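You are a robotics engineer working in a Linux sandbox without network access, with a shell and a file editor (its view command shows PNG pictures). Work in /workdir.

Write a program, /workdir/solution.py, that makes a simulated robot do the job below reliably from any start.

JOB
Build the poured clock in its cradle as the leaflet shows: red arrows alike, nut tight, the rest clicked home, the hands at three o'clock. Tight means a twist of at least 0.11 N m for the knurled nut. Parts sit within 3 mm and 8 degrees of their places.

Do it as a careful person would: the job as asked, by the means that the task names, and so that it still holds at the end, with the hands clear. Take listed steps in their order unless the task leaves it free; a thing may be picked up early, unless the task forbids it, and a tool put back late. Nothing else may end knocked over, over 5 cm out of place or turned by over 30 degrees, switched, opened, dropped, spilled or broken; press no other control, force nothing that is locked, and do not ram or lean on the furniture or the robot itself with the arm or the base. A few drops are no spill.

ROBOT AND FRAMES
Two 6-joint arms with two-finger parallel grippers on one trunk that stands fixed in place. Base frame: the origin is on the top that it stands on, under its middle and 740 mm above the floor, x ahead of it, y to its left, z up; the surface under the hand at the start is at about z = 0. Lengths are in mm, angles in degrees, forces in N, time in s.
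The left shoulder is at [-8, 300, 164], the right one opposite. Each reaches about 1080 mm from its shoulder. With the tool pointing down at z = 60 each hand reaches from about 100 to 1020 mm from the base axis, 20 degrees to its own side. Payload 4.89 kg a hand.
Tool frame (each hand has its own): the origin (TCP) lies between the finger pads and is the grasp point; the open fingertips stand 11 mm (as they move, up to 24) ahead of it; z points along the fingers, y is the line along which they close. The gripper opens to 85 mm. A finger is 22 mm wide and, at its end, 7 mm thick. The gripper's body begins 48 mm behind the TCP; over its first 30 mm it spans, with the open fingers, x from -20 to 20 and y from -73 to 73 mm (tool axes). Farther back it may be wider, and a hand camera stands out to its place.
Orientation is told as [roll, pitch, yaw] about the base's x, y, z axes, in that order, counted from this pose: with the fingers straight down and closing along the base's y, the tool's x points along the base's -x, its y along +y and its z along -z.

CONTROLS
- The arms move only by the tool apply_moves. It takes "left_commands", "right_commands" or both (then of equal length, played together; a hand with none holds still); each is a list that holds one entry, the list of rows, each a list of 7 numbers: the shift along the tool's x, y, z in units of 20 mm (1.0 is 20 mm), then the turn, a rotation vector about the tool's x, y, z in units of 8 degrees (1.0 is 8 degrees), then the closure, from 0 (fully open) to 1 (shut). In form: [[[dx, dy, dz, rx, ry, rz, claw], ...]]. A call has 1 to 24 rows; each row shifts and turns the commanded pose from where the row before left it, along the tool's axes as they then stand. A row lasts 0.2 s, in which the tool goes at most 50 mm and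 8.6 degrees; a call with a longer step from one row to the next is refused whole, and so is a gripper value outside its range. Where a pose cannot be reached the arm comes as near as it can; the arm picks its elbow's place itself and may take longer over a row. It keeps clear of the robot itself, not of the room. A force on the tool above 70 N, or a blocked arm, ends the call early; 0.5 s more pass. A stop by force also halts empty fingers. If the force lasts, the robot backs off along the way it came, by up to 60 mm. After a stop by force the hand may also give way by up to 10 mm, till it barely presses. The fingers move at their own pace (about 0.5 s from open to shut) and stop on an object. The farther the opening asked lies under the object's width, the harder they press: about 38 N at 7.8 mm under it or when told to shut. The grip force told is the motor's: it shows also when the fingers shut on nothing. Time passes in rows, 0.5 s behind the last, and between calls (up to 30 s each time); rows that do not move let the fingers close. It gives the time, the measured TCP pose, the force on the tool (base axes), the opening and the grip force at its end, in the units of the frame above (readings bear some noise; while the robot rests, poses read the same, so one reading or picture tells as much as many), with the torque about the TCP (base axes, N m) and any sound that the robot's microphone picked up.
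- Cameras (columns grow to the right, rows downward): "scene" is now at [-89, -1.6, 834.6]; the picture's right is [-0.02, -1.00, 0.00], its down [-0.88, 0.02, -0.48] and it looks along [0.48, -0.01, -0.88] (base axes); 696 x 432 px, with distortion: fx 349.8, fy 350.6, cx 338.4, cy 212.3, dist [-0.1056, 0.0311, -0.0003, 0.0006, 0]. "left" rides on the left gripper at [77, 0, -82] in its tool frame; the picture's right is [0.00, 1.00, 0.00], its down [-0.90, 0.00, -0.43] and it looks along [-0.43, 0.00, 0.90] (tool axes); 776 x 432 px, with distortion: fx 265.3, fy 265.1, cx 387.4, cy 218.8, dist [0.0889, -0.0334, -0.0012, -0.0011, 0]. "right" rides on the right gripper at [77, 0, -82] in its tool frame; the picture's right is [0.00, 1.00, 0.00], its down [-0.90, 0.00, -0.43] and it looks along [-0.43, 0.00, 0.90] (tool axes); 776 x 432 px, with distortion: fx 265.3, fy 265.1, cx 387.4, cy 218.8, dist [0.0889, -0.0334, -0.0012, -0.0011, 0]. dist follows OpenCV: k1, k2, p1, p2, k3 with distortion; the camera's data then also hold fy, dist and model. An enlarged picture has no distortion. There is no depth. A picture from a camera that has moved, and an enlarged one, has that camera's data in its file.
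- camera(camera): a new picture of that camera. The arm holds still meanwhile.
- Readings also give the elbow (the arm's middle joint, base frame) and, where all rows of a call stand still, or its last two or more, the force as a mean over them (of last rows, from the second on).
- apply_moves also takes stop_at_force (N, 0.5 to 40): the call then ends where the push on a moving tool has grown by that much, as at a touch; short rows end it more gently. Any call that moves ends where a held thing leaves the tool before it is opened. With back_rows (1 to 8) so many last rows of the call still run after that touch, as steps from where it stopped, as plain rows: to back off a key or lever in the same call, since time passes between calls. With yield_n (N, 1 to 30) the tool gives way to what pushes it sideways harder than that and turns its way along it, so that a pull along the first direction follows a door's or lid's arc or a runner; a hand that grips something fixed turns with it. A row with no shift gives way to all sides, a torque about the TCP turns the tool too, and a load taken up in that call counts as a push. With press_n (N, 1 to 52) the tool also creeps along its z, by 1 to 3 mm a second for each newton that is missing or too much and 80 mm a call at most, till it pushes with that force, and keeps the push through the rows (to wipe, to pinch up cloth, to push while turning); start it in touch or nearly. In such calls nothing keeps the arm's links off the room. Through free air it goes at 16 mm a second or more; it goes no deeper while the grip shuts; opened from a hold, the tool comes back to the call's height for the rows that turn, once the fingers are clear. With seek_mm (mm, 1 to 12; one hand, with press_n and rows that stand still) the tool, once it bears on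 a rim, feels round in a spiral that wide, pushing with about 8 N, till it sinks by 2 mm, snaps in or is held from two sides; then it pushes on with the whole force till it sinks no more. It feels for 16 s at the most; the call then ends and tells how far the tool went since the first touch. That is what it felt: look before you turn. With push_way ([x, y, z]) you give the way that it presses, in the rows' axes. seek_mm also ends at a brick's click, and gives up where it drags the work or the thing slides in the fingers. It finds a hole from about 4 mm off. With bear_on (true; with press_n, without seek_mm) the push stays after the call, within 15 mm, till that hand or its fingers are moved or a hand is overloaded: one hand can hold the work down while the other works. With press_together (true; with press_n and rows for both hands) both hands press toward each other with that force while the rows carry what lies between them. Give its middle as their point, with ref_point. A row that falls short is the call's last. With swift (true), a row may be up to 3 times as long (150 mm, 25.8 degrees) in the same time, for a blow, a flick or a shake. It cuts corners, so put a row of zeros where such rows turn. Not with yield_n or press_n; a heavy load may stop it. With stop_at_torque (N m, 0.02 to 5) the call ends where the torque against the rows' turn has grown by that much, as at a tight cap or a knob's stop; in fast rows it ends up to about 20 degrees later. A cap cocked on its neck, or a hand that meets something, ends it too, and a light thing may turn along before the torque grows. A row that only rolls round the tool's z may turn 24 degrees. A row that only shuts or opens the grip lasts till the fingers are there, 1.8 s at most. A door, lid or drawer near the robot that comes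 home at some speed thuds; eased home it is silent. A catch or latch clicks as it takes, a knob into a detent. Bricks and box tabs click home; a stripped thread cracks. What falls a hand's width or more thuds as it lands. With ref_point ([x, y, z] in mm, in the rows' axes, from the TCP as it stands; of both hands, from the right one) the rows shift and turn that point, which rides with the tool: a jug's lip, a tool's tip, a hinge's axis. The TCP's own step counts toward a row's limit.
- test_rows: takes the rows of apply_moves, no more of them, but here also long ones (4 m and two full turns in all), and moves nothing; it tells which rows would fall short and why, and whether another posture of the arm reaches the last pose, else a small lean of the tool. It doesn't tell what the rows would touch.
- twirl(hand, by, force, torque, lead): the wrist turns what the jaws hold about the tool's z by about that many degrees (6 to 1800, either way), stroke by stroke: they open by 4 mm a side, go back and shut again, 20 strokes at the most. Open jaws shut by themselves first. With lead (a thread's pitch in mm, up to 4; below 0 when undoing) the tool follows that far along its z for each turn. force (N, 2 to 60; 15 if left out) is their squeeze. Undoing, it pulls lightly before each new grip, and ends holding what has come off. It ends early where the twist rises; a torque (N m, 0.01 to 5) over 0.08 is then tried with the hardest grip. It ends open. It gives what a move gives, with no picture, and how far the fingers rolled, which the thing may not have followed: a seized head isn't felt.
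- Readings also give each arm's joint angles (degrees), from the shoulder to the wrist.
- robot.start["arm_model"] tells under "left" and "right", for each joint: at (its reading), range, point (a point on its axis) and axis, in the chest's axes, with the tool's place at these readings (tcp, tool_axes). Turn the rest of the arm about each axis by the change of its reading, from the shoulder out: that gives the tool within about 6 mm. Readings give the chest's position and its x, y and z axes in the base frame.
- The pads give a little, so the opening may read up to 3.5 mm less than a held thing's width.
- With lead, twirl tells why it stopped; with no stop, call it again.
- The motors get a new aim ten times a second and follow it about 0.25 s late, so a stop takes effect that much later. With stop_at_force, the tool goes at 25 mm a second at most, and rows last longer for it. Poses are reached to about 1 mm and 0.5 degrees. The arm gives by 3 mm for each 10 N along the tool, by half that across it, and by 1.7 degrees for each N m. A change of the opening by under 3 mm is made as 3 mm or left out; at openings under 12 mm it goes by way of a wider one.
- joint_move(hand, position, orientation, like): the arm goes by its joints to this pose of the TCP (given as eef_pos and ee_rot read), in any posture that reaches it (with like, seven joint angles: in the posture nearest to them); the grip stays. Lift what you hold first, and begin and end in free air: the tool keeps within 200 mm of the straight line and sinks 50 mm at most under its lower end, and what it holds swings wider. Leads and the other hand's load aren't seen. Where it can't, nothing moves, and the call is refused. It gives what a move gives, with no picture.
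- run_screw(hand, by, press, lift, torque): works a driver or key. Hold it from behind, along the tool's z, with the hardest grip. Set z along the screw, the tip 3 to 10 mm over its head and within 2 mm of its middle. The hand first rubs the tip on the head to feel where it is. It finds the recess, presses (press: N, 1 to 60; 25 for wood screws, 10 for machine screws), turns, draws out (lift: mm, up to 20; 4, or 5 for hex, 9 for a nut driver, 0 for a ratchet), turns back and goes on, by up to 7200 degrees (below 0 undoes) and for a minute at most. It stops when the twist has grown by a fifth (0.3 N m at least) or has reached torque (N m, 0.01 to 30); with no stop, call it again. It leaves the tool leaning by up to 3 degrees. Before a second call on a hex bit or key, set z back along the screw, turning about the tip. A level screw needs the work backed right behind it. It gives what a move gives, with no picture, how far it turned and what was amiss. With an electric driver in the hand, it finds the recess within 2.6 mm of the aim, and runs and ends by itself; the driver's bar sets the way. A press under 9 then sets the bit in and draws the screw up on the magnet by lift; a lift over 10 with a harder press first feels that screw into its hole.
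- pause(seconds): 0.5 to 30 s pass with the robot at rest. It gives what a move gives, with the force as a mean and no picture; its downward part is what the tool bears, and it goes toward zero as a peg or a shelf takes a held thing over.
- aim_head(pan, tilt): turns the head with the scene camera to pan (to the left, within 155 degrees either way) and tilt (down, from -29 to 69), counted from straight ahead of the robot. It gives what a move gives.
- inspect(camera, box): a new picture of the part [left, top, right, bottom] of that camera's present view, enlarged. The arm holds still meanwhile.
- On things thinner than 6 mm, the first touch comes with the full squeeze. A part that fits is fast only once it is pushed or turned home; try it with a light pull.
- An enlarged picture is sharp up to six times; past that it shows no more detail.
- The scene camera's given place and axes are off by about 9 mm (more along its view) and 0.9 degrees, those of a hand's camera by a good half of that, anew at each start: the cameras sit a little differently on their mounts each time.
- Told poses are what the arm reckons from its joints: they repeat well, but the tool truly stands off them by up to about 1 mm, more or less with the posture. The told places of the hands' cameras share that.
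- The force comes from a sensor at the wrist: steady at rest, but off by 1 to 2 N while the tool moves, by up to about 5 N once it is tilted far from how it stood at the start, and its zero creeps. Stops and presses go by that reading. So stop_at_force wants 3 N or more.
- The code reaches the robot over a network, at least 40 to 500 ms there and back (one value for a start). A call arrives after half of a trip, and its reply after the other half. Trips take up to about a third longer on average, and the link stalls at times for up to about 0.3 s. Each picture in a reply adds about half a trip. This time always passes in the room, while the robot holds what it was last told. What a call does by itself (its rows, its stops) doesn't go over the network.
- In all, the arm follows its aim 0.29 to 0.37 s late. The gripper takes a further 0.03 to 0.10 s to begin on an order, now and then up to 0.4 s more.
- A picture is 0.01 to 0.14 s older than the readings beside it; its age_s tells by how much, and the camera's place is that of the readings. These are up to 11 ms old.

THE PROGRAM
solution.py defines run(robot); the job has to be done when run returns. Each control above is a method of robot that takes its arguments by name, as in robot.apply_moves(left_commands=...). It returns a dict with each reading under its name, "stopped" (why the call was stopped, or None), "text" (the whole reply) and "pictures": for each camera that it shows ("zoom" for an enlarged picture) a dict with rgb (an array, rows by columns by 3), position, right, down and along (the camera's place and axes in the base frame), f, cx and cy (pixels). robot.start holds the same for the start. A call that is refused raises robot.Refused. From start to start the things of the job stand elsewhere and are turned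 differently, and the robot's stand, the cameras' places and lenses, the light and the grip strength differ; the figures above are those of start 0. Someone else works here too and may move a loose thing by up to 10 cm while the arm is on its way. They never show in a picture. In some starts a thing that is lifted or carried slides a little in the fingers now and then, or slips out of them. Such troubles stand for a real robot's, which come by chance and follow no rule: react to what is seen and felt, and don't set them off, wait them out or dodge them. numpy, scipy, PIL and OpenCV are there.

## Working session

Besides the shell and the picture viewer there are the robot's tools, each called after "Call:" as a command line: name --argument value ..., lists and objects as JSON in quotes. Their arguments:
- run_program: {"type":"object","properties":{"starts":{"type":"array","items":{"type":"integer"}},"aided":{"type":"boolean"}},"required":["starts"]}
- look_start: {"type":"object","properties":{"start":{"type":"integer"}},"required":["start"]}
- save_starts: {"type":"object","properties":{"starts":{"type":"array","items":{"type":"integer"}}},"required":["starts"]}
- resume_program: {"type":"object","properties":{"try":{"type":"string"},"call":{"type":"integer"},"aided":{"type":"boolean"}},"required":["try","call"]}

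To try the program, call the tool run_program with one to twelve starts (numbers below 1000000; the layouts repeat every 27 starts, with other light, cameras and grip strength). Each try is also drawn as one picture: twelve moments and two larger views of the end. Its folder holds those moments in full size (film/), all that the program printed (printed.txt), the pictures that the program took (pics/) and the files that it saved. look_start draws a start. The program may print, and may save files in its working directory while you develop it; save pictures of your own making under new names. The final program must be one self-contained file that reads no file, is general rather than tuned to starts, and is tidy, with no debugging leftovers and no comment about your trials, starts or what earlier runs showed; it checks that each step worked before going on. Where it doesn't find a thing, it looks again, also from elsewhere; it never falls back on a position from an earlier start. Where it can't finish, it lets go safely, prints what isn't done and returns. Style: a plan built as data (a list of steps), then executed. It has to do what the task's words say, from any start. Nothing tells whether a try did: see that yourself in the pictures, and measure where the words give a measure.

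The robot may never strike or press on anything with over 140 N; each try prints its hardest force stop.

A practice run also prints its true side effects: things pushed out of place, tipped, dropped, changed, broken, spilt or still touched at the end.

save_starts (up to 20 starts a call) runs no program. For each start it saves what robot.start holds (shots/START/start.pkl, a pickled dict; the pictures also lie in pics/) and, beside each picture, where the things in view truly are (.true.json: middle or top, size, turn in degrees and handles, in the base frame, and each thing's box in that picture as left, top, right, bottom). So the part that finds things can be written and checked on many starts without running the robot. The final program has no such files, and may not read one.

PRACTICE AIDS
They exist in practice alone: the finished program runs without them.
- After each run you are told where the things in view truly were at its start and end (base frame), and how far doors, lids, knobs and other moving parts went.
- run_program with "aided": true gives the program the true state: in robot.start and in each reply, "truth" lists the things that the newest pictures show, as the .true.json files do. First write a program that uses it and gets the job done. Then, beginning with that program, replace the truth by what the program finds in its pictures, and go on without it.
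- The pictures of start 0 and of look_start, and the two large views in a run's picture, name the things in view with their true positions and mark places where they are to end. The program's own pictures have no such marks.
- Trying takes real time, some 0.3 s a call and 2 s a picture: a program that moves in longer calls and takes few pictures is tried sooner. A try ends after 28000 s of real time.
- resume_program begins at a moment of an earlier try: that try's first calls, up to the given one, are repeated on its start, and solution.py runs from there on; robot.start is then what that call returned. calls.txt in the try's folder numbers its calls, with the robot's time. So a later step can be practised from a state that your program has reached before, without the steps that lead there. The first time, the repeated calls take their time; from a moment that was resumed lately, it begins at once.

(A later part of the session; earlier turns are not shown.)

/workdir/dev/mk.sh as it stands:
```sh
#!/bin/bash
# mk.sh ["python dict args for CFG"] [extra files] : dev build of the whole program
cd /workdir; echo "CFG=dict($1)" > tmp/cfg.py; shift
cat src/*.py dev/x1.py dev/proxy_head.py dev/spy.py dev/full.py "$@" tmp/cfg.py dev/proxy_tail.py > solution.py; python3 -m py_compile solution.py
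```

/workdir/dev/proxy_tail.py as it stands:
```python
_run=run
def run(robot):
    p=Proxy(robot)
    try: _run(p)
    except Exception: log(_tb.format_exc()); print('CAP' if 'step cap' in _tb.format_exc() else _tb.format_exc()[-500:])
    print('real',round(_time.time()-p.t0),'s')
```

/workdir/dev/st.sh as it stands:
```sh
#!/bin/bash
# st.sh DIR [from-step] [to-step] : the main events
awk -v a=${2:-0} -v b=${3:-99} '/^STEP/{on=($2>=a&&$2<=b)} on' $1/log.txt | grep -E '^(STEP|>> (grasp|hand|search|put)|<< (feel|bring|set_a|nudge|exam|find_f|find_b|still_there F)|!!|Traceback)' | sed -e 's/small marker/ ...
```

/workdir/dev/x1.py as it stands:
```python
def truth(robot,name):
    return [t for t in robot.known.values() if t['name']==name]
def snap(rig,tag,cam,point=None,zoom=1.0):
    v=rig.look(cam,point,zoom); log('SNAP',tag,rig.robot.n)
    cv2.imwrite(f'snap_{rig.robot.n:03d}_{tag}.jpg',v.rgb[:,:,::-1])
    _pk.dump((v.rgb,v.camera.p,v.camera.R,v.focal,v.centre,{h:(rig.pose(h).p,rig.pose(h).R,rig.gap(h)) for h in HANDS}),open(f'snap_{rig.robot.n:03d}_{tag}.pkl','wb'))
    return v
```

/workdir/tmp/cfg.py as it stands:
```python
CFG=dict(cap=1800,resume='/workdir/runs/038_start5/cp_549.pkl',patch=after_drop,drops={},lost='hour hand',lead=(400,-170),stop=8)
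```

Call:
resume_program --try "038_start5" --call 571 --aided true

```text
start 5: the program ran to its end; ended at 1530 s after 112 calls; force stops 0; side effects: none; picture: runs/039_start5/film.png
truly, at the start (base frame, mm): clock movement middle [208.0, 44.0, 28.0], turned -91.0 degrees; poured clock face middle [321.0, 261.0, 65.0], turned -60.0 degrees; dial washer middle [422.0, -320.0, 12.0], turned -102.0 degrees; knurled nut middle [365.0, -475.0, 4.0], turned 54.0 degrees; large hour marker middle [142.0, 37.0, 8.0], turned -27.0 degrees; large hour marker middle [475.0, -121.0, 8.0], turned 6.0 degrees; large hour marker middle [369.0, 7.0, 17.0], turned 139.0 degrees; large hour marker middle [368.0, -96.0, 17.0], turned 159.0 degrees; small hour marker middle [420.0, 121.0, 7.0], turned -114.0 degrees; small hour marker middle [360.0, -169.0, 7.0], turned -168.0 degrees; small hour marker middle [180.0, -157.0, 7.0], turned -164.0 degrees; small hour marker middle [504.0, -41.0, 7.0], turned 162.0 degrees; small hour marker middle [509.0, -162.0, 7.0], turned 116.0 degrees; small hour marker middle [126.0, -198.0, 7.0], turned 30.0 degrees; small hour marker middle [143.0, -244.0, 7.0], turned 77.0 degrees; small hour marker middle [276.0, 139.0, 7.0], turned -60.0 degrees
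truly, at the end (base frame, mm): clock movement middle [361.0, -41.0, 72.0], turned 0.0 degrees; poured clock face middle [360.0, -41.0, 64.0], turned -90.0 degrees; dial washer middle [360.0, -41.0, 70.0], turned 178.0 degrees; knurled nut middle [361.0, -41.0, 76.0], turned 83.0 degrees; large hour marker middle [142.0, 37.0, 8.0], turned -27.0 degrees; large hour marker middle [475.0, -121.0, 8.0], turned 6.0 degrees; large hour marker middle [480.0, 80.0, 8.0], turned 49.0 degrees; large hour marker middle [180.0, -79.0, 8.0], turned -126.0 degrees; small hour marker middle [420.0, 121.0, 7.0], turned -114.0 degrees; small hour marker middle [223.0, 62.0, 7.0], turned 14.0 degrees; small hour marker middle [180.0, -157.0, 7.0], turned -164.0 degrees; small hour marker middle [504.0, -41.0, 7.0], turned 162.0 degrees; small hour marker middle [509.0, -162.0, 7.0], turned 116.0 degrees; small hour marker middle [126.0, -198.0, 7.0], turned 30.0 degrees; small hour marker middle [143.0, -244.0, 7.0], turned 77.0 degrees; small hour marker middle [276.0, 139.0, 7.0], turned -60.0 degrees
DONE
real 314 s
```

```bash
cd /workdir && W=170 dev/st.sh runs/039_start5; dev/mk.sh "cap=1800,resume='/workdir/runs/038_start2/cp_631.pkl',patch=after_drop,drops={},lost='minute hand',lead=(383,-60),stop=9" dev/drop.py
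```

```text
STEP 7 549 click the hour hand on, pointing at three real0 cpu2
>> search hour hand
ex hour hand [401.1 -197.9 10.5] t171 b-86 fit0.81 23s
>> grasp right hour hand [401.1 -197.9 10.5] t171 b-86 fit0.81 w15.0 gap24 skew3.0 lean12 held[-27.2 -0.0 33.8] at[410.5 -212.5 38.8]
>> put_down right
<< set_aside True 33s
>> search hour hand
ex hour hand [145.0 144.2 2.0] t173 b17 fit0.86 36s
<< still_there False 2s
ex hour hand [145.0 143.9 2.2] t174 b6 fit0.86 24s
>> grasp left hour hand [145.0 144.2 2.0] t173 b17 fit0.86 w16.0 gap25 skew0.0 lean48 held[7.4 0.0 19.2] at[169.7 142.0 25.2]
>> put_down left
<< set_aside True 73s
>> search hour hand
ex hour hand [182.9 142.5 2.8] t2 b167 fit0.87 31s
>> grasp left hour hand [182.9 142.5 2.8] t2 b167 fit0.87 w16.0 gap25 skew0.0 lean0 held[-0.0 0.0 25.5] at[198.5 138.9 25.2]
<< find_blade 0.25 1s
<< bring_over [359.3 -39.7 82.0] 14s
<< feel_top 0.1 7s
<< find_blade 2.5 1s
```

Call:
resume_program --try "038_start2" --call 656 --aided true

```text
start 2: the program ran to its end; ended at 1614 s after 101 calls; force stops 0; side effects: none; picture: runs/040_start2/film.png
truly, at the start (base frame, mm): clock movement middle [249.0, 197.0, 28.0], turned -91.0 degrees; poured clock face middle [316.0, 359.0, 65.0], turned -62.0 degrees; dial washer middle [408.0, -221.0, 13.0], turned -86.0 degrees; knurled nut middle [123.0, -130.0, 4.0], turned -92.0 degrees; large hour marker middle [483.0, -3.0, 8.0], turned 167.0 degrees; large hour marker middle [147.0, -193.0, 8.0], turned -165.0 degrees; large hour marker middle [90.0, -77.0, 8.0], turned 69.0 degrees; large hour marker middle [258.0, -370.0, 8.0], turned -163.0 degrees; small hour marker middle [408.0, 97.0, 16.0], turned -2.0 degrees; small hour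 marker middle [404.0, -29.0, 15.0], turned -161.0 degrees; small hour marker middle [302.0, 44.0, 16.0], turned 164.0 degrees; small hour marker middle [468.0, 178.0, 7.0], turned -157.0 degrees; short hour hand middle [417.0, -137.0, 15.0], turned -89.0 degrees; long minute hand middle [454.0, -142.0, 15.0], turned -176.0 degrees; centre cap middle [403.0, -274.0, 5.0], turned -74.0 degrees; drying block middle [316.0, 359.0, 30.0], turned -112.0 degrees
truly, at the end (base frame, mm): clock movement middle [361.0, 59.0, 72.0], turned 0.0 degrees; poured clock face middle [361.0, 59.0, 64.0], turned -90.0 degrees; dial washer middle [361.0, 59.0, 70.0], turned 55.0 degrees; knurled nut middle [361.0, 59.0, 76.0], turned -105.0 degrees; large hour marker middle [483.0, -3.0, 8.0], turned 167.0 degrees; large hour marker middle [147.0, -193.0, 8.0], turned -165.0 degrees; large hour marker middle [90.0, -77.0, 8.0], turned 69.0 degrees; large hour marker middle [258.0, -370.0, 8.0], turned -163.0 degrees; small hour marker middle [165.0, 183.0, 6.0], turned 89.0 degrees; small hour marker middle [199.0, -79.0, 6.0], turned 179.0 degrees; small hour marker middle [181.0, 121.0, 6.0], turned 90.0 degrees; small hour marker middle [468.0, 178.0, 7.0], turned -157.0 degrees; short hour hand middle [361.0, 43.0, 85.0], turned -90.0 degrees; long minute hand middle [387.0, 60.0, 92.0], turned -88.0 degrees; centre cap middle [403.0, -274.0, 5.0], turned -74.0 degrees
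DONE
real 271 s
```

```bash
cd /workdir && W=170 dev/st.sh runs/040_start2; dev/mk.sh "cap=1800,resume='/workdir/runs/038_start1/cp_315.pkl',patch=after_drop,drops={},lost='washer',lead=(412,-60),stop=5" dev/drop.py; grep -n "Kind(" src/20_parts.py
```

```text
STEP 8 631 click the minute hand on, pointing at twelve real0 cpu2
>> search minute hand
ex None 41s
ex minute hand [383.8 -47.0 10.3] t98 b47 fit0.57 19s
>> grasp right minute hand [383.8 -47.0 10.3] t98 b47 fit0.57 w2.0 gap11 skew2.5 lean58 held[26.8 0.4 56.0] at[408.5 -73.7 23.1]
>> put_down right
<< set_aside True 37s
>> search minute hand
ex minute hand [250.0 231.0 10.2] t80 b-176 fit0.71 32s
>> grasp left minute hand [250.0 231.0 10.2] t80 b-176 fit0.71 w6.5 gap16 skew0.0 lean12 held[-0.1 3.2 19.2] at[252.3 201.2 28.6]
>> put_down left
<< set_aside True 39s
>> search minute hand
ex minute hand [263.4 219.1 5.3] t2 b124 fit0.83 21s
>> grasp left minute hand [263.4 219.1 5.3] t2 b124 fit0.83 w16.0 gap25 skew0.0 lean0 held[0.1 0.0 25.5] at[278.0 197.6 27.0]
<< find_blade -2.0 1s
<< bring_over [360.2 60.1 89.0] 9s
<< find_blade -0.5 1s
46:    return Kind(name, colour, pieces, rims, 2 * radius, 9.5, tilts, count=count)
52:    return Kind(name, "white", pieces, rims, 16, 6.5, (0, 180, 65, -65, 100, -100), symmetry=1)
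57:NUT = Kind("nut", "gold", [lathe((9.8, 0), (9.8, 8))], [(4.2, 8, 1), (9.8, 8, 1), (4.2, 0, -1)], 20, 8, (0, 90))
58:WASHER = Kind("washer", "silver", [lathe((12, 0), (12, 3))], [(4.2, 3, 1), (12, 3, 1)], 24, 3, (0, 22, 38))
59:CAP = Kind("cap", "gold", [lathe((6, 0), (6, 6), (5.5, 7.6), (4.2, 8.9), (2.2, 9.7), (0.1, 10))], [(1.8, 0, -1), (6, 0, -1)], 12, 10, (0, 90, 180))
62:MOVEMENT = Kind("movement", "black", [slab(16, (-28, 27), (-27, 28), (27, 28), (28, 27)), lathe((3.9, 16), (3.9, 38)),
64:STRANGER = Kind("other kit's cap", "gold", [lathe((8, 0), (8, 7), (7.3, 9), (5.6, 10.6), (3, 11.6), (0.1, 12))], [], 16, 12, (0,))
```

Call:
resume_program --try "038_start1" --call 341 --aided true

```text
start 1: the program ran to its end; ended at 737 s after 43 calls; force stops 0; side effects: none; picture: runs/041_start1/film.png
truly, at the start (base frame, mm): clock movement middle [214.0, 264.0, 28.0], turned 114.0 degrees; poured clock face middle [425.0, 372.0, 65.0], turned -40.0 degrees; dial washer middle [410.0, -165.0, 14.0], turned -90.0 degrees; knurled nut middle [188.0, -199.0, 4.0], turned 172.0 degrees; large hour marker middle [168.0, 73.0, 8.0], turned 171.0 degrees; large hour marker middle [513.0, -130.0, 8.0], turned 60.0 degrees; large hour marker middle [429.0, -342.0, 8.0], turned 143.0 degrees; large hour marker middle [241.0, -161.0, 9.0], turned -90.0 degrees; small hour marker middle [501.0, 22.0, 7.0], turned -179.0 degrees; small hour marker middle [139.0, -191.0, 7.0], turned -60.0 degrees; small hour marker middle [330.0, 3.0, 7.0], turned 150.0 degrees; small hour marker middle [438.0, -230.0, 7.0], turned 38.0 degrees; small hour marker middle [327.0, -199.0, 6.0], turned 47.0 degrees; small hour marker middle [409.0, 127.0,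 16.0], turned 93.0 degrees; small hour marker middle [362.0, 168.0, 16.0], turned -138.0 degrees; short hour hand middle [410.0, -80.0, 15.0], turned -90.0 degrees
truly, at the end (base frame, mm): clock movement middle [359.0, 110.0, 72.0], turned 90.0 degrees; poured clock face middle [359.0, 110.0, 65.0], turned -89.0 degrees; dial washer middle [359.0, 111.0, 71.0], turned -125.0 degrees; knurled nut middle [188.0, -199.0, 4.0], turned 172.0 degrees; large hour marker middle [168.0, 73.0, 8.0], turned 171.0 degrees; large hour marker middle [513.0, -130.0, 8.0], turned 60.0 degrees; large hour marker middle [429.0, -342.0, 8.0], turned 143.0 degrees; large hour marker middle [241.0, -161.0, 9.0], turned -90.0 degrees; small hour marker middle [501.0, 22.0, 7.0], turned -179.0 degrees; small hour marker middle [139.0, -191.0, 7.0], turned -60.0 degrees; small hour marker middle [202.0, -12.0, 7.0], turned -14.0 degrees; small hour marker middle [438.0, -230.0, 7.0], turned 38.0 degrees; small hour marker middle [327.0, -199.0, 6.0], turned 47.0 degrees; small hour marker middle [163.0, 169.0, 7.0], turned -15.0 degrees; small hour marker middle [302.0, 272.0, 7.0], turned 30.0 degrees; short hour hand middle [410.0, -80.0, 15.0], turned -90.0 degrees
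DONE
real 108 s
```

```bash
cd /workdir && W=170 dev/st.sh runs/041_start1; dev/mk.sh "cap=1800,resume='/workdir/runs/038_start7/cp_336.pkl',patch=after_drop,drops={},lost='washer',lead=(380,-100),stop=5" dev/drop.py
```

```text
STEP 4 315 put the washer on the shaft real0 cpu1
>> search washer
ex washer [411.7 -30.8 5.9] t1 b0 fit0.85 14s
>> grasp right washer [411.7 -30.8 5.9] t1 b0 fit0.85 w24.0 gap33 skew0.0 lean0 held[0.0 0.0 24.4] at[411.8 -30.8 28.8]
<< bring_over [359.0 110.3 69.0] 13s
<< feel_top -0.3 6s
```

Call:
resume_program --try "038_start7" --call 363 --aided true

```text
start 7: the program ran to its end; ended at 843 s after 64 calls; force stops 0; side effects: none; picture: runs/042_start7/film.png
truly, at the start (base frame, mm): clock movement middle [127.0, 189.0, 28.0], turned -58.0 degrees; poured clock face middle [408.0, 224.0, 65.0], turned -63.0 degrees; dial washer middle [426.0, -266.0, 12.0], turned -98.0 degrees; knurled nut middle [85.0, -190.0, 4.0], turned 141.0 degrees; large hour marker middle [425.0, -21.0, 17.0], turned 158.0 degrees; large hour marker middle [366.0, -325.0, 8.0], turned 119.0 degrees; large hour marker middle [123.0, -68.0, 8.0], turned -138.0 degrees; small hour marker middle [409.0, 126.0, 7.0], turned 125.0 degrees; small hour marker middle [179.0, -261.0, 7.0], turned -34.0 degrees; small hour marker middle [515.0, -225.0, 7.0], turned -79.0 degrees; small hour marker middle [503.0, 13.0, 7.0], turned 28.0 degrees; small hour marker middle [132.0, -6.0, 7.0], turned -127.0 degrees; small hour marker middle [322.0, -351.0, 7.0], turned 72.0 degrees; small hour marker middle [176.0, -225.0, 7.0], turned -45.0 degrees; short hour hand middle [410.0, -180.0, 15.0], turned -90.0 degrees; long minute hand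 middle [460.0, -190.0, 15.0], turned 180.0 degrees
truly, at the end (base frame, mm): clock movement middle [359.0, 10.0, 72.0], turned -90.0 degrees; poured clock face middle [359.0, 9.0, 65.0], turned -89.0 degrees; dial washer middle [359.0, 10.0, 71.0], turned -80.0 degrees; knurled nut middle [85.0, -190.0, 4.0], turned 141.0 degrees; large hour marker middle [125.0, -296.0, 8.0], turned -171.0 degrees; large hour marker middle [200.0, -52.0, 8.0], turned 143.0 degrees; large hour marker middle [366.0, -325.0, 8.0], turned 119.0 degrees; large hour marker middle [123.0, -68.0, 8.0], turned -138.0 degrees; small hour marker middle [409.0, 126.0, 7.0], turned 125.0 degrees; small hour marker middle [179.0, -261.0, 7.0], turned -34.0 degrees; small hour marker middle [515.0, -225.0, 7.0], turned -79.0 degrees; small hour marker middle [503.0, 13.0, 7.0], turned 28.0 degrees; small hour marker middle [189.0, 31.0, 7.0], turned 27.0 degrees; small hour marker middle [132.0, -6.0, 7.0], turned -127.0 degrees; small hour marker middle [322.0, -351.0, 7.0], turned 72.0 degrees; small hour marker middle [176.0, -225.0, 7.0], turned -45.0 degrees
DONE
real 136 s
```

```bash
cd /workdir && W=170 dev/st.sh runs/042_start7; dev/mk.sh "cap=1800,resume='/workdir/runs/038_start9/cp_291.pkl',patch=after_drop,drops={},lost='washer',lead=(400,-150),stop=5" dev/drop.py
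```

```text
STEP 4 336 put the washer on the shaft real0 cpu1
>> search washer
ex washer [375.9 -61.6 71.2] t1 b1 fit0.67 8s
>> grasp right washer [375.9 -61.6 71.2] t1 b1 fit0.67 w24.0 gap33 skew0.0 lean0 held[0.0 0.0 24.4] at[375.9 -61.6 94.1]
<< bring_over [358.5 9.1 69.0] 6s
<< feel_top 0.0 5s
```

Call:
resume_program --try "038_start9" --call 316 --aided true

```text
start 9: the program ran to its end; ended at 1280 s after 326 calls; force stops 0; side effects: none; picture: runs/043_start9/film.png
truly, at the start (base frame, mm): clock movement middle [136.0, 210.0, 28.0], turned -15.0 degrees; poured clock face middle [395.0, 228.0, 65.0], turned -13.0 degrees; dial washer middle [431.0, -272.0, 10.0], turned -107.0 degrees; knurled nut middle [334.0, -448.0, 4.0], turned -160.0 degrees; large hour marker middle [340.0, -298.0, 7.0], turned -176.0 degrees; large hour marker middle [383.0, -360.0, 8.0], turned 44.0 degrees; large hour marker middle [252.0, 82.0, 8.0], turned -73.0 degrees; large hour marker middle [392.0, 70.0, 17.0], turned -117.0 degrees; small hour marker middle [540.0, -199.0, 7.0], turned -91.0 degrees; small hour marker middle [243.0, -70.0, 7.0], turned 68.0 degrees; small hour marker middle [487.0, -47.0, 7.0], turned -134.0 degrees; small hour marker middle [496.0, 129.0, 7.0], turned -3.0 degrees; small hour marker middle [502.0, 91.0, 7.0], turned 36.0 degrees; small hour marker middle [200.0, -90.0, 7.0], turned 98.0 degrees; small hour marker middle [482.0, -102.0, 7.0], turned -108.0 degrees; small hour marker middle [233.0, 141.0, 7.0], turned -96.0 degrees
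truly, at the end (base frame, mm): clock movement middle [360.0, 10.0, 72.0], turned -90.0 degrees; poured clock face middle [360.0, 11.0, 65.0], turned -89.0 degrees; dial washer middle [360.0, 10.0, 71.0], turned -91.0 degrees; knurled nut middle [334.0, -448.0, 4.0], turned -160.0 degrees; large hour marker middle [340.0, -298.0, 7.0], turned -176.0 degrees; large hour marker middle [383.0, -360.0, 8.0], turned 44.0 degrees; large hour marker middle [252.0, 82.0, 8.0], turned -73.0 degrees; large hour marker middle [240.0, 210.0, 8.0], turned 3.0 degrees; small hour marker middle [540.0, -199.0, 7.0], turned -91.0 degrees; small hour marker middle [243.0, -70.0, 7.0], turned 68.0 degrees; small hour marker middle [487.0, -47.0, 7.0], turned -134.0 degrees; small hour marker middle [496.0, 129.0, 7.0], turned -3.0 degrees; small hour marker middle [502.0, 91.0, 7.0], turned 36.0 degrees; small hour marker middle [200.0, -90.0, 7.0], turned 98.0 degrees; small hour marker middle [482.0, -102.0, 7.0], turned -108.0 degrees; small hour marker middle [233.0, 141.0, 7.0], turned -96.0 degrees
DONE
real 925 s
```

```bash
cd /workdir && W=170 dev/st.sh runs/043_start9
```

```text
STEP 4 291 put the washer on the shaft real0 cpu1
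>> search washer
ex sm [482.7 -103.0 6.4] t90 b72 fit0.63 14s
ex sm [540.9 -198.8 6.4] t90 b89 fit0.64 9s
ex sm [232.5 141.3 6.2] t90 b86 fit0.63 18s
ex sm [502.7 90.9 6.2] t90 b-145 fit0.58 8s
ex sm [201.2 -89.5 6.2] t90 b-82 fit0.57 17s
ex sm [487.5 -46.6 6.3] t89 b48 fit0.61 12s
ex sm [243.5 -70.3 7.1] t76 b-112 fit0.61 20s
ex sm [496.5 129.2 6.3] t90 b177 fit0.57 19s
ex None 35s
ex washer [406.1 -172.4 20.3] t0 b-0 fit0.73 13s
>> grasp right washer [406.1 -172.4 20.3] t0 b-0 fit0.73 w24.0 gap30 skew0.0 lean0 held[-1.0 0.0 20.8] at[405.2 -172.1 39.5]
<< bring_over [360.3 10.3 69.0] 12s
<< feel_top -0.1 6s
```

```bash
cd /workdir; df -h /workdir | tail -1; du -sh runs; dev/mk.sh "cap=1500"
```

```text
/dev/vda        252G  7.1G   75G   9% /
5.5G	runs
```

Call:
run_program --starts '[108,109,110,111,112,113,114,115,116,117,118,119]'

```text
start 108: the program ran to its end; ended at 2564 s after 1179 calls; force stops 0; side effects: none; picture: runs/044_start108/film.png
truly, at the start (base frame, mm): clock movement middle [157.0, 144.0, 28.0], turned -74.0 degrees; poured clock face middle [344.0, 283.0, 65.0], turned -11.0 degrees; dial washer middle [360.0, -265.0, 14.0], turned -90.0 degrees; knurled nut middle [352.0, -312.0, 4.0], turned -61.0 degrees; large hour marker middle [408.0, -332.0, 8.0], turned -133.0 degrees; large hour marker middle [106.0, 6.0, 8.0], turned 92.0 degrees; large hour marker middle [109.0, -186.0, 8.0], turned -10.0 degrees; large hour marker middle [306.0, -119.0, 8.0], turned 106.0 degrees; small hour marker middle [52.0, -119.0, 7.0], turned -35.0 degrees; small hour marker middle [297.0, -48.0, 16.0], turned -110.0 degrees; small hour marker middle [158.0, -154.0, 7.0], turned -91.0 degrees; small hour marker middle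 [191.0, -95.0, 7.0], turned 126.0 degrees; small hour marker middle [362.0, -397.0, 7.0], turned 146.0 degrees; small hour marker middle [461.0, -187.0, 7.0], turned -142.0 degrees; small hour marker middle [457.0, -31.0, 7.0], turned 172.0 degrees; small hour marker middle [306.0, -367.0, 7.0], turned 0.0 degrees
truly, at the end (base frame, mm): clock movement middle [310.0, 11.0, 72.0], turned 90.0 degrees; poured clock face middle [310.0, 10.0, 64.0], turned -92.0 degrees; dial washer middle [310.0, 11.0, 70.0], turned -97.0 degrees; knurled nut middle [310.0, 11.0, 76.0], turned 0.0 degrees; large hour marker middle [230.0, 13.0, 70.0], turned -119.0 degrees; large hour marker middle [308.0, -70.0, 70.0], turned 147.0 degrees; large hour marker middle [390.0, 8.0, 70.0], turned -10.0 degrees; large hour marker middle [313.0, 90.0, 70.0], turned 24.0 degrees; small hour marker middle [348.0, -60.0, 70.0], turned -83.0 degrees; small hour marker middle [352.0, 78.0, 70.0], turned -107.0 degrees; small hour marker middle [240.0, -28.0, 70.0], turned -91.0 degrees; small hour marker middle [378.0, -32.0, 70.0], turned -79.0 degrees; small hour marker middle [272.0, 81.0, 70.0], turned -133.0 degrees; small hour marker middle [242.0, 52.0, 70.0], turned -123.0 degrees; small hour marker middle [381.0, 48.0, 70.0], turned -89.0 degrees; small hour marker middle [268.0, -58.0, 70.0], turned -79.0 degrees
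a part slipped out of the fingers | DONE
real 3873 s

start 109: the program ran to its end; ended at 3109 s after 1319 calls; force stops 0; side effects: none; picture: runs/044_start109/film.png
truly, at the start (base frame, mm): clock movement middle [214.0, 264.0, 28.0], turned 114.0 degrees; poured clock face middle [425.0, 372.0, 65.0], turned -40.0 degrees; dial washer middle [410.0, -165.0, 14.0], turned -90.0 degrees; knurled nut middle [188.0, -199.0, 4.0], turned 172.0 degrees; large hour marker middle [168.0, 73.0, 8.0], turned 171.0 degrees; large hour marker middle [513.0, -130.0, 8.0], turned 60.0 degrees; large hour marker middle [429.0, -342.0, 8.0], turned 143.0 degrees; large hour marker middle [241.0, -161.0, 9.0], turned -90.0 degrees; small hour marker middle [501.0, 22.0, 7.0], turned -179.0 degrees; small hour marker middle [139.0, -191.0, 7.0], turned -60.0 degrees; small hour marker middle [330.0, 4.0, 7.0], turned 150.0 degrees; small hour marker middle [438.0, -230.0, 7.0], turned 38.0 degrees; small hour marker middle [327.0, -199.0, 6.0], turned 47.0 degrees; small hour marker middle [409.0, 127.0, 16.0], turned 93.0 degrees; small hour marker middle [362.0, 168.0, 16.0], turned -138.0 degrees; short hour hand middle [410.0, -80.0, 15.0], turned -90.0 degrees
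truly, at the end (base frame, mm): poured clock face middle [361.0, 110.0, 64.0], turned -89.0 degrees; dial washer middle [361.0, 110.0, 70.0], turned -108.0 degrees; knurled nut middle [361.0, 110.0, 76.0], turned 148.0 degrees; large hour marker middle [362.0, 30.0, 70.0], turned 172.0 degrees; large hour marker middle [359.0, 190.0, 70.0], turned 47.0 degrees; large hour marker middle [441.0, 111.0, 70.0], turned 148.0 degrees; large hour marker middle [281.0, 109.0, 70.0], turned -104.0 degrees; small hour marker middle [400.0, 180.0, 70.0], turned 80.0 degrees; small hour marker middle [429.0, 151.0, 70.0], turned 96.0 degrees; small hour marker middle [291.0, 149.0, 70.0], turned 172.0 degrees; small hour marker middle [320.0, 179.0, 70.0], turned 50.0 degrees; small hour marker middle [401.0, 41.0, 70.0], turned -101.0 degrees; small hour marker middle [292.0, 69.0, 70.0], turned -169.0 degrees; small hour marker middle [430.0, 71.0, 70.0], turned -80.0 degrees; small hour marker middle [321.0, 40.0, 70.0], turned -43.0 degrees; short hour hand middle [360.0, 94.0, 85.0], turned -90.0 degrees
the large marker is no longer where it was | DONE
real 4141 s

start 110: the program ran to its end; ended at 2971 s after 1461 calls; force stops 0; side effects: none; picture: runs/044_start110/film.png
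truly, at the start (base frame, mm): clock movement middle [249.0, 197.0, 28.0], turned -91.0 degrees; poured clock face middle [316.0, 359.0, 65.0], turned -62.0 degrees; dial washer middle [408.0, -221.0, 13.0], turned -86.0 degrees; knurled nut middle [123.0, -130.0, 4.0], turned -92.0 degrees; large hour marker middle [483.0, -3.0, 8.0], turned 167.0 degrees; large hour marker middle [147.0, -193.0, 8.0], turned -165.0 degrees; large hour marker middle [90.0, -77.0, 8.0], turned 69.0 degrees; large hour marker middle [258.0, -370.0, 8.0], turned -163.0 degrees; small hour marker middle [408.0, 97.0, 16.0], turned -2.0 degrees; small hour marker middle [200.0, -5.0, 7.0], turned -78.0 degrees; small hour marker middle [161.0, 46.0, 7.0], turned 57.0 degrees; small hour marker middle [404.0, -29.0, 15.0], turned -161.0 degrees; small hour marker middle [302.0, 44.0, 16.0], turned 164.0 degrees; small hour marker middle [218.0, -317.0, 7.0], turned -113.0 degrees; small hour marker middle [155.0, -16.0, 7.0], turned 59.0 degrees; small hour marker middle [468.0, 178.0, 7.0], turned -157.0 degrees
truly, at the end (base frame, mm): clock movement middle [361.0, 59.0, 72.0], turned 0.0 degrees; poured clock face middle [360.0, 59.0, 64.0], turned -91.0 degrees; dial washer middle [360.0, 59.0, 70.0], turned -168.0 degrees; knurled nut middle [361.0, 59.0, 76.0], turned -112.0 degrees; large hour marker middle [440.0, 57.0, 70.0], turned 162.0 degrees; large hour marker middle [359.0, -21.0, 70.0], turned -161.0 degrees; large hour marker middle [362.0, 139.0, 70.0], turned -41.0 degrees; large hour marker middle [280.0, 61.0, 70.0], turned -170.0 degrees; small hour marker middle [322.0, 129.0, 70.0], turned 170.0 degrees; small hour marker middle [399.0, -11.0, 70.0],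 turned -93.0 degrees; small hour marker middle [402.0, 127.0, 70.0], turned 101.0 degrees; small hour marker middle [429.0, 17.0, 70.0], turned -78.0 degrees; small hour marker middle [431.0, 97.0, 70.0], turned 61.0 degrees; small hour marker middle [292.0, 101.0, 70.0], turned 80.0 degrees; small hour marker middle [290.0, 21.0, 70.0], turned 105.0 degrees; small hour marker middle [319.0, -9.0, 70.0], turned -109.0 degrees
f the fingers | a part slipped out of the fingers | a part slipped out of the fingers | a part slipped out of the fingers | a part slipped out of the fingers | a part slipped out of the fingers | DONE
real 4037 s

start 111: the program ran to its end; ended at 2626 s after 1149 calls; force stops 0; side effects: none; picture: runs/044_start111/film.png
truly, at the start (base frame, mm): clock movement middle [129.0, -44.0, 28.0], turned 164.0 degrees; poured clock face middle [384.0, 320.0, 65.0], turned -68.0 degrees; dial washer middle [360.0, -212.0, 14.0], turned -86.0 degrees; knurled nut middle [316.0, -298.0, 4.0], turned 13.0 degrees; large hour marker middle [391.0, 174.0, 8.0], turned -101.0 degrees; large hour marker middle [447.0, 9.0, 8.0], turned 122.0 degrees; large hour marker middle [248.0, 226.0, 8.0], turned 138.0 degrees; large hour marker middle [173.0, 159.0, 8.0], turned 120.0 degrees; small hour marker middle [10.0, -208.0, 7.0], turned -20.0 degrees; small hour marker middle [12.0, -84.0, 7.0], turned 148.0 degrees; small hour marker middle [214.0, -52.0, 7.0], turned 155.0 degrees; small hour marker middle [232.0, 59.0, 16.0], turned 64.0 degrees; small hour marker middle [418.0, -340.0, 7.0], turned 82.0 degrees; small hour marker middle [525.0, -203.0, 7.0], turned -87.0 degrees; small hour marker middle [390.0, 211.0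, 7.0], turned 40.0 degrees; short hour hand middle [365.0, -134.0, 15.0], turned -86.0 degrees
truly, at the end (base frame, mm): poured clock face middle [311.0, 61.0, 64.0], turned -91.0 degrees; dial washer middle [311.0, 61.0, 70.0], turned -87.0 degrees; knurled nut middle [311.0, 61.0, 76.0], turned 11.0 degrees; large hour marker middle [312.0, 141.0, 70.0], turned -126.0 degrees; large hour marker middle [231.0, 62.0, 70.0], turned 127.0 degrees; large hour marker middle [391.0, 60.0, 70.0], turned 122.0 degrees; large hour marker middle [310.0, -19.0, 70.0], turned 125.0 degrees; small hour marker middle [241.0, 22.0, 70.0], turned -70.0 degrees; small hour marker middle [272.0, 130.0, 70.0], turned 155.0 degrees; small hour marker middle [242.0, 102.0, 70.0], turned -135.0 degrees; small hour marker middle [270.0, -8.0, 70.0], turned -80.0 degrees; small hour marker middle [381.0, 100.0, 70.0], turned -71.0 degrees; small hour marker middle [380.0, 20.0, 70.0], turned -64.0 degrees; small hour marker middle [350.0, -9.0, 70.0], turned -90.0 degrees; small hour marker middle [352.0, 129.0, 70.0], turned 93.0 degrees; short hour hand middle [311.0, 45.0, 85.0], turned -90.0 degrees
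a part slipped out of the fingers | DONE
real 3671 s

start 112: the program ran to its end; ended at 16 s after 8 calls; force stops 0; side effects: none; picture: runs/044_start112/film.png
truly, at the start (base frame, mm): clock movement middle [82.0, 80.0, 28.0], turned 33.0 degrees; poured clock face middle [345.0, 291.0, 65.0], turned -64.0 degrees; dial washer middle [409.0, -221.0, 12.0], turned -93.0 degrees; knurled nut middle [461.0, -285.0, 4.0], turned 50.0 degrees; large hour marker middle [344.0, 124.0, 17.0], turned -62.0 degrees; large hour marker middle [216.0, -267.0, 8.0], turned -130.0 degrees; large hour marker middle [291.0, -279.0, 12.0], turned 176.0 degrees; large hour marker middle [565.0, -225.0, 8.0], turned 6.0 degrees; small hour marker middle [510.0, -5.0, 7.0], turned 103.0 degrees; small hour marker middle [294.0, 192.0, 7.0], turned -38.0 degrees; small hour marker middle [252.0, -34.0, 7.0], turned -24.0 degrees; small hour marker middle [243.0, 166.0, 7.0], turned 119.0 degrees; small hour marker middle [338.0, 198.0, 7.0], turned -132.0 degrees; small hour marker middle [386.0, -56.0, 7.0], turned 93.0 degrees; small hour marker middle [476.0, -23.0, 7.0], turned 129.0 degrees; small hour marker middle [476.0, -44.0, 7.0], turned 109.0 degrees
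truly, at the end (base frame, mm): clock movement middle [82.0, 80.0, 28.0], turned 33.0 degrees; poured clock face middle [345.0, 291.0, 65.0], turned -64.0 degrees; dial washer middle [409.0, -221.0, 12.0], turned -93.0 degrees; knurled nut middle [461.0, -285.0, 4.0], turned 50.0 degrees; large hour marker middle [344.0, 124.0, 17.0], turned -62.0 degrees; large hour marker middle [216.0, -267.0, 8.0], turned -130.0 degrees; large hour marker middle [291.0, -279.0, 12.0], turned 176.0 degrees; large hour marker middle [565.0, -225.0, 8.0], turned 6.0 degrees; small hour marker middle [510.0, -5.0, 7.0], turned 103.0 degrees; small hour marker middle [294.0, 192.0, 7.0], turned -38.0 degrees; small hour marker middle [252.0, -34.0, 7.0], turned -24.0 degrees; small hour marker middle [243.0, 166.0, 7.0], turned 119.0 degrees; small hour marker middle [338.0, 198.0, 7.0], turned -132.0 degrees; small hour marker middle [386.0, -56.0, 7.0], turned 93.0 degrees; small hour marker middle [476.0, -23.0, 7.0], turned 129.0 degrees; small hour marker middle [476.0, -44.0, 7.0], turned 109.0 degrees

r, *step.arguments)
    ~~~~~~~~~~~^^^^^^^^^^^^^^^^^^^^^^^^^^
  File "solution.py", line 2543, in look_round
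    self.scout.find_fixtures()
    ~~~~~~~~~~~~~~~~~~~~~~~~^^
  File "solution.py", line 1531, in find_fixtures
    rig.tall = Room(rack, flat_pose(at_height(centre, 0), rack.yaw), []).tall
                                    ~~~~~~~~~^^^^^^^^^^^
  File "solution.py", line 66, in at_height
    return vec(p[0], p[1], z)
               ~^^^
TypeError: 'NoneType' object is not subscriptable

real 14 s

start 113: the program ran to its end; ended at 2832 s after 1254 calls; force stops 0; side effects: none; picture: runs/044_start113/film.png
truly, at the start (base frame, mm): clock movement middle [208.0, 44.0, 28.0], turned -91.0 degrees; poured clock face middle [321.0, 261.0, 65.0], turned -60.0 degrees; dial washer middle [422.0, -320.0, 12.0], turned -102.0 degrees; knurled nut middle [365.0, -475.0, 4.0], turned 54.0 degrees; large hour marker middle [142.0, 37.0, 8.0], turned -27.0 degrees; large hour marker middle [475.0, -121.0, 8.0], turned 6.0 degrees; large hour marker middle [369.0, 7.0, 17.0], turned 139.0 degrees; large hour marker middle [368.0, -96.0, 17.0], turned 159.0 degrees; small hour marker middle [420.0, 121.0, 7.0], turned -114.0 degrees; small hour marker middle [360.0, -169.0, 7.0], turned -168.0 degrees; small hour marker middle [180.0, -157.0, 7.0], turned -164.0 degrees; small hour marker middle [504.0, -41.0, 7.0], turned 162.0 degrees; small hour marker middle [509.0, -162.0, 7.0], turned 116.0 degrees; small hour marker middle [126.0, -198.0, 7.0], turned 30.0 degrees; small hour marker middle [143.0, -244.0, 7.0], turned 77.0 degrees; small hour marker middle [276.0, 139.0, 7.0], turned -60.0 degrees
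truly, at the end (base frame, mm): poured clock face middle [361.0, -40.0, 64.0], turned -89.0 degrees; dial washer middle [361.0, -40.0, 70.0], turned -24.0 degrees; knurled nut middle [361.0, -39.0, 76.0], turned 22.0 degrees; large hour marker middle [362.0, -120.0, 70.0], turned -22.0 degrees; large hour marker middle [360.0, 40.0, 70.0], turned 8.0 degrees; large hour marker middle [441.0, -39.0, 70.0], turned 51.0 degrees; large hour marker middle [281.0, -41.0, 70.0], turned -119.0 degrees; small hour marker middle [430.0, 1.0, 70.0], turned 90.0 degrees; small hour marker middle [292.0, -80.0, 70.0], turned 129.0 degrees; small hour marker middle [402.0, -108.0, 70.0], turned -100.0 degrees; small hour marker middle [322.0, -109.0, 70.0], turned -110.0 degrees; small hour marker middle [291.0, 0.0, 70.0], turned -118.0 degrees; small hour marker middle [320.0, 29.0, 70.0], turned 87.0 degrees; small hour marker middle [431.0, -79.0, 70.0], turned 86.0 degrees; small hour marker middle [400.0, 30.0, 70.0], turned 95.0 degrees; short hour hand middle [361.0, -55.0, 85.0], turned -89.0 degrees
a part slipped out of the fingers | the small marker is no longer where it was | a part slipped out of the fingers | a part slipped out of the fingers | DONE
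real 3897 s

start 114: the program ran to its end; ended at 2806 s after 1283 calls; force stops 0; side effects: none; picture: runs/044_start114/film.png
truly, at the start (base frame, mm): clock movement middle [150.0, 291.0, 28.0], turned 39.0 degrees; poured clock face middle [360.0, 304.0, 65.0], turned -34.0 degrees; dial washer middle [359.0, -201.0, 10.0], turned -90.0 degrees; knurled nut middle [410.0, -312.0, 4.0], turned 135.0 degrees; large hour marker middle [30.0, -118.0, 8.0], turned -92.0 degrees; large hour marker middle [168.0, 108.0, 8.0], turned 70.0 degrees; large hour marker middle [240.0, -56.0, 8.0], turned 145.0 degrees; small hour marker middle [159.0, -30.0, 7.0], turned 20.0 degrees; small hour marker middle [141.0, 195.0, 7.0], turned -141.0 degrees; small hour marker middle [400.0, -43.0, 7.0], turned 134.0 degrees; small hour marker middle [-3.0, -191.0, 7.0], turned -79.0 degrees; small hour marker middle [275.0, -329.0, 6.0], turned 79.0 degrees; small hour marker middle [440.0, -53.0, 7.0], turned 11.0 degrees; small hour marker middle [216.0, -30.0, 7.0], turned 16.0 degrees; small hour marker middle [530.0, -171.0, 7.0], turned 48.0 degrees; short hour hand middle [360.0, -130.0, 15.0], turned -90.0 degrees
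truly, at the end (base frame, mm): poured clock face middle [311.0, 60.0, 64.0], turned -88.0 degrees; dial washer middle [311.0, 60.0, 70.0], turned -2.0 degrees; knurled nut middle [311.0, 59.0, 76.0], turned 136.0 degrees; large hour marker middle [308.0, 140.0, 70.0], turned -90.0 degrees; large hour marker middle [313.0, -20.0, 70.0], turned 63.0 degrees; large hour marker middle [231.0, 57.0, 70.0], turned -15.0 degrees; large hour marker middle [391.0, 62.0, 70.0], turned 10.0 degrees; small hour marker middle [381.0, 22.0, 70.0], turned -74.0 degrees; small hour marker middle [273.0, -11.0, 70.0], turned -94.0 degrees; small hour marker middle [240.0, 97.0, 70.0], turned -110.0 degrees; small hour marker middle [378.0, 102.0, 70.0], turned -101.0 degrees; small hour marker middle [243.0, 17.0, 70.0], turned -78.0 degrees; small hour marker middle [353.0, -8.0, 70.0], turned -102.0 degrees; small hour marker middle [268.0, 128.0, 70.0], turned -65.0 degrees; small hour marker middle [348.0, 130.0, 70.0], turned -71.0 degrees; short hour hand middle [311.0, 43.0, 85.0], turned -88.0 degrees
DONE
real 4016 s

start 115: the program ran to its end; ended at 2696 s after 1160 calls; force stops 0; side effects: none; picture: runs/044_start115/film.png
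truly, at the start (base frame, mm): clock movement middle [127.0, 189.0, 28.0], turned -58.0 degrees; poured clock face middle [408.0, 224.0, 65.0], turned -63.0 degrees; dial washer middle [426.0, -266.0, 12.0], turned -98.0 degrees; knurled nut middle [85.0, -190.0, 4.0], turned 141.0 degrees; large hour marker middle [425.0, -21.0, 17.0], turned 158.0 degrees; large hour marker middle [366.0, -325.0, 8.0], turned 119.0 degrees; large hour marker middle [123.0, -68.0, 8.0], turned -138.0 degrees; small hour marker middle [409.0, 126.0, 7.0], turned 125.0 degrees; small hour marker middle [179.0, -261.0, 7.0], turned -34.0 degrees; small hour marker middle [515.0, -225.0, 7.0], turned -79.0 degrees; small hour marker middle [503.0, 13.0, 7.0], turned 28.0 degrees; small hour marker middle [189.0, 31.0, 7.0], turned 27.0 degrees; small hour marker middle [132.0, -6.0, 7.0], turned -127.0 degrees; small hour marker middle [322.0, -351.0, 7.0], turned 72.0 degrees; small hour marker middle [176.0, -225.0, 7.0], turned -45.0 degrees; short hour hand middle [410.0, -180.0, 15.0], turned -90.0 degrees
truly, at the end (base frame, mm): poured clock face middle [361.0, 9.0, 64.0], turned -90.0 degrees; dial washer middle [361.0, 10.0, 70.0], turned -89.0 degrees; knurled nut middle [361.0, 10.0, 76.0], turned 161.0 degrees; large hour marker middle [362.0, -71.0, 70.0], turned -168.0 degrees; large hour marker middle [281.0, 9.0, 70.0], turned 138.0 degrees; large hour marker middle [360.0, 89.0, 70.0], turned 126.0 degrees; large hour marker middle [441.0, 10.0, 70.0], turned -165.0 degrees; small hour marker middle [321.0, 78.0, 70.0], turned 26.0 degrees; small hour marker middle [292.0, -31.0, 70.0], turned -109.0 degrees; small hour marker middle [402.0, -59.0, 70.0],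 turned -87.0 degrees; small hour marker middle [430.0, 50.0, 70.0], turned 90.0 degrees; small hour marker middle [401.0, 79.0, 70.0], turned 92.0 degrees; small hour marker middle [431.0, -30.0, 70.0], turned -100.0 degrees; small hour marker middle [322.0, -60.0, 70.0], turned -102.0 degrees; small hour marker middle [291.0, 49.0, 70.0], turned 99.0 degrees; short hour hand middle [361.0, -6.0, 85.0], turned -91.0 degrees
DONE
real 3711 s

start 116: the program ran to its end; ended at 2511 s after 1201 calls; force stops 0; side effects: none; picture: runs/044_start116/film.png
truly, at the start (base frame, mm): clock movement middle [202.0, 54.0, 28.0], turned 106.0 degrees; poured clock face middle [380.0, 298.0, 65.0], turned -31.0 degrees; dial washer middle [428.0, -167.0, 12.0], turned -92.0 degrees; knurled nut middle [410.0, -228.0, 4.0], turned -39.0 degrees; large hour marker middle [474.0, 10.0, 8.0], turned -73.0 degrees; large hour marker middle [161.0, -120.0, 8.0], turned 51.0 degrees; large hour marker middle [360.0, -243.0, 8.0], turned 141.0 degrees; large hour marker middle [467.0, -175.0, 12.0], turned -110.0 degrees; small hour marker middle [537.0, -251.0, 7.0], turned -162.0 degrees; small hour marker middle [252.0, 236.0, 7.0], turned 128.0 degrees; small hour marker middle [147.0, -310.0, 7.0], turned 60.0 degrees; small hour marker middle [475.0, 176.0, 7.0], turned -40.0 degrees; small hour marker middle [228.0, 191.0, 7.0], turned 82.0 degrees; small hour marker middle [352.0, -358.0, 7.0], turned -90.0 degrees; small hour marker middle [265.0, 6.0, 7.0], turned 62.0 degrees; short hour hand middle [406.0, -85.0, 15.0], turned -84.0 degrees
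truly, at the end (base frame, mm): clock movement middle [361.0, 109.0, 72.0], turned 180.0 degrees; poured clock face middle [361.0, 109.0, 64.0], turned -92.0 degrees; dial washer middle [361.0, 109.0, 70.0], turned -71.0 degrees; knurled nut middle [361.0, 109.0, 76.0], turned -55.0 degrees; large hour marker middle [358.0, 29.0, 70.0], turned -81.0 degrees; large hour marker middle [364.0, 189.0, 70.0], turned 53.0 degrees; large hour marker middle [281.0, 111.0, 70.0], turned 141.0 degrees; large hour marker middle [441.0, 106.0, 70.0], turned -105.0 degrees; small hour marker middle [429.0, 66.0, 70.0], turned -97.0 degrees; small hour marker middle [290.0, 71.0, 70.0], turned 99.0 degrees; small hour marker middle [319.0, 41.0, 70.0], turned -113.0 degrees; small hour marker middle [293.0, 151.0, 70.0], turned -48.0 degrees; small hour marker middle [403.0, 177.0, 70.0], turned 89.0 degrees; small hour marker middle [399.0, 38.0, 70.0], turned -88.0 degrees; small hour marker middle [323.0, 179.0, 70.0], turned 71.0 degrees; small hour marker middle [432.0, 146.0, 70.0], turned -90.0 degrees
the fingers did not get hold of the small mar | DONE
real 3460 s

start 117: the program ran to its end; ended at 2475 s after 1225 calls; force stops 0; side effects: none; picture: runs/044_start117/film.png
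truly, at the start (base frame, mm): clock movement middle [136.0, 210.0, 28.0], turned -15.0 degrees; poured clock face middle [395.0, 228.0, 65.0], turned -13.0 degrees; dial washer middle [431.0, -272.0, 10.0], turned -107.0 degrees; knurled nut middle [334.0, -448.0, 4.0], turned -160.0 degrees; large hour marker middle [339.0, -298.0, 7.0], turned -176.0 degrees; large hour marker middle [382.0, -360.0, 8.0], turned 44.0 degrees; large hour marker middle [252.0, 82.0, 8.0], turned -73.0 degrees; large hour marker middle [392.0, 70.0, 17.0], turned -117.0 degrees; small hour marker middle [540.0, -199.0, 7.0], turned -91.0 degrees; small hour marker middle [243.0, -70.0, 7.0], turned 68.0 degrees; small hour marker middle [487.0, -47.0, 7.0], turned -134.0 degrees; small hour marker middle [496.0, 129.0, 7.0], turned -3.0 degrees; small hour marker middle [502.0, 91.0, 7.0], turned 36.0 degrees; small hour marker middle [200.0, -90.0, 7.0], turned 98.0 degrees; small hour marker middle [482.0, -102.0, 7.0], turned -108.0 degrees; small hour marker middle [233.0, 141.0, 7.0], turned -96.0 degrees
truly, at the end (base frame, mm): poured clock face middle [361.0, 10.0, 64.0], turned -93.0 degrees; dial washer middle [361.0, 10.0, 70.0], turned -92.0 degrees; knurled nut middle [361.0, 10.0, 76.0], turned -168.0 degrees; large hour marker middle [281.0, 14.0, 70.0], turned 21.0 degrees; large hour marker middle [365.0, 90.0, 70.0], turned 49.0 degrees; large hour marker middle [357.0, -70.0, 70.0], turned -66.0 degrees; large hour marker middle [441.0, 6.0, 70.0], turned -51.0 degrees; small hour marker middle [398.0, -61.0, 70.0], turned -91.0 degrees; small hour marker middle [318.0, -58.0, 70.0], turned -72.0 degrees; small hour marker middle [290.0, -27.0, 70.0],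 turned 131.0 degrees; small hour marker middle [432.0, 47.0, 70.0], turned 89.0 degrees; small hour marker middle [404.0, 77.0, 70.0], turned 96.0 degrees; small hour marker middle [428.0, -33.0, 70.0], turned -101.0 degrees; small hour marker middle [294.0, 53.0, 70.0], turned 81.0 degrees; small hour marker middle [324.0, 81.0, 70.0], turned 118.0 degrees; short hour hand middle [360.0, -6.0, 85.0], turned -93.0 degrees
the left hand has no way to the large marker' | DONE
real 3603 s

start 118: the program ran to its end; ended at 3012 s after 1273 calls; force stops 0; side effects: none; picture: runs/044_start118/film.png
truly, at the start (base frame, mm): clock movement middle [248.0, 195.0, 28.0], turned 178.0 degrees; poured clock face middle [428.0, 232.0, 65.0], turned -25.0 degrees; dial washer middle [425.0, -263.0, 12.0], turned -84.0 degrees; knurled nut middle [269.0, -334.0, 8.0], turned -86.0 degrees; large hour marker middle [268.0, -93.0, 8.0], turned -141.0 degrees; large hour marker middle [274.0, -40.0, 17.0], turned -154.0 degrees; large hour marker middle [326.0, 66.0, 17.0], turned -124.0 degrees; small hour marker middle [509.0, 91.0, 7.0], turned -49.0 degrees; small hour marker middle [165.0, -194.0, 7.0], turned -4.0 degrees; small hour marker middle [420.0, -29.0, 16.0], turned -16.0 degrees; small hour marker middle [438.0, 10.0, 16.0], turned -113.0 degrees; small hour marker middle [186.0, -4.0, 7.0], turned 112.0 degrees; small hour marker middle [440.0, -432.0, 7.0], turned 47.0 degrees; small hour marker middle [530.0, -268.0, 7.0], turned -58.0 degrees; short hour hand middle [410.0, -180.0, 15.0], turned -90.0 degrees; long minute hand middle [460.0, -190.0, 15.0], turned 180.0 degrees
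truly, at the end (base frame, mm): clock movement middle [361.0, 10.0, 72.0], turned -90.0 degrees; poured clock face middle [361.0, 10.0, 64.0], turned -90.0 degrees; dial washer middle [361.0, 10.0, 70.0], turned -129.0 degrees; knurled nut middle [361.0, 10.0, 76.0], turned -88.0 degrees; large hour marker middle [362.0, 90.0, 70.0], turned -168.0 degrees; large hour marker middle [441.0, 9.0, 70.0], turned -148.0 degrees; large hour marker middle [281.0, 10.0, 70.0], turned -35.0 degrees; large hour marker middle [361.0, -70.0, 70.0], turned 151.0 degrees; small hour marker middle [402.0, 79.0, 70.0], turned 94.0 degrees; small hour marker middle [322.0, 79.0, 70.0], turned -49.0 degrees; small hour marker middle [292.0, -30.0, 70.0], turned -45.0 degrees; small hour marker middle [431.0, 50.0, 70.0], turned 111.0 degrees; small hour marker middle [321.0, -59.0, 70.0], turned -80.0 degrees; small hour marker middle [292.0, 50.0, 70.0], turned -2.0 degrees; small hour marker middle [430.0, -30.0, 70.0], turned -85.0 degrees; small hour marker middle [401.0, -60.0, 70.0], turned -89.0 degrees
a part slipped out of the fingers | a part slipped out of the fingers | a part slipped out of the fingers | the fingers did not get hold of the hour hand | DONE
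real 4038 s

start 119: the program ran to its end; ended at 3678 s after 1694 calls; force stops 0; side effects: none; picture: runs/044_start119/film.png
truly, at the start (base frame, mm): clock movement middle [180.0, 348.0, 28.0], turned 155.0 degrees; poured clock face middle [381.0, 339.0, 65.0], turned -38.0 degrees; dial washer middle [433.0, -164.0, 10.0], turned -99.0 degrees; knurled nut middle [244.0, -126.0, 4.0], turned 18.0 degrees; large hour marker middle [387.0, -351.0, 8.0], turned -6.0 degrees; large hour marker middle [100.0, 122.0, 8.0], turned -71.0 degrees; large hour marker middle [253.0, 8.0, 8.0], turned -18.0 degrees; large hour marker middle [398.0, -237.0, 8.0], turned 51.0 degrees; small hour marker middle [190.0, 89.0, 7.0], turned 142.0 degrees; small hour marker middle [498.0, -85.0, 6.0], turned -24.0 degrees; small hour marker middle [361.0, 153.0, 16.0], turned -81.0 degrees; small hour marker middle [464.0, 196.0, 7.0], turned 177.0 degrees; small hour marker middle [92.0, -132.0, 7.0], turned -76.0 degrees; small hour marker middle [181.0, -43.0, 7.0], turned -158.0 degrees; small hour marker middle [402.0, -278.0, 7.0], turned 75.0 degrees; small hour marker middle [224.0, 75.0, 7.0], turned 83.0 degrees
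truly, at the end (base frame, mm): clock movement middle [360.0, 109.0, 72.0], turned -180.0 degrees; poured clock face middle [360.0, 109.0, 64.0], turned -89.0 degrees; dial washer middle [360.0, 109.0, 70.0], turned -89.0 degrees; knurled nut middle [360.0, 109.0, 76.0], turned 18.0 degrees; large hour marker middle [359.0, 189.0, 70.0], turned -1.0 degrees; large hour marker middle [361.0, 29.0, 70.0], turned -75.0 degrees; large hour marker middle [440.0, 110.0, 70.0], turned -21.0 degrees; large hour marker middle [280.0, 108.0, 70.0], turned 50.0 degrees; small hour marker middle [399.0, 179.0, 70.0], turned 100.0 degrees; small hour marker middle [429.0, 150.0, 70.0], turned -104.0 degrees; small hour marker middle [321.0, 39.0, 70.0], turned -82.0 degrees; small hour marker middle [291.0, 68.0, 70.0], turned -77.0 degrees; small hour marker middle [290.0, 148.0, 70.0], turned -163.0 degrees; small hour marker middle [430.0, 70.0, 70.0], turned -104.0 degrees; small hour marker middle [401.0, 40.0, 70.0], turned -90.0 degrees; small hour marker middle [319.0, 177.0, 70.0], turned 110.0 degrees
t slipped out of the fingers | found no hour hand that can be picked up | found no hour hand that can be picked up | found no hour hand that can be picked up | found no hour hand that can be picked up
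CAP
real 5317 s
```

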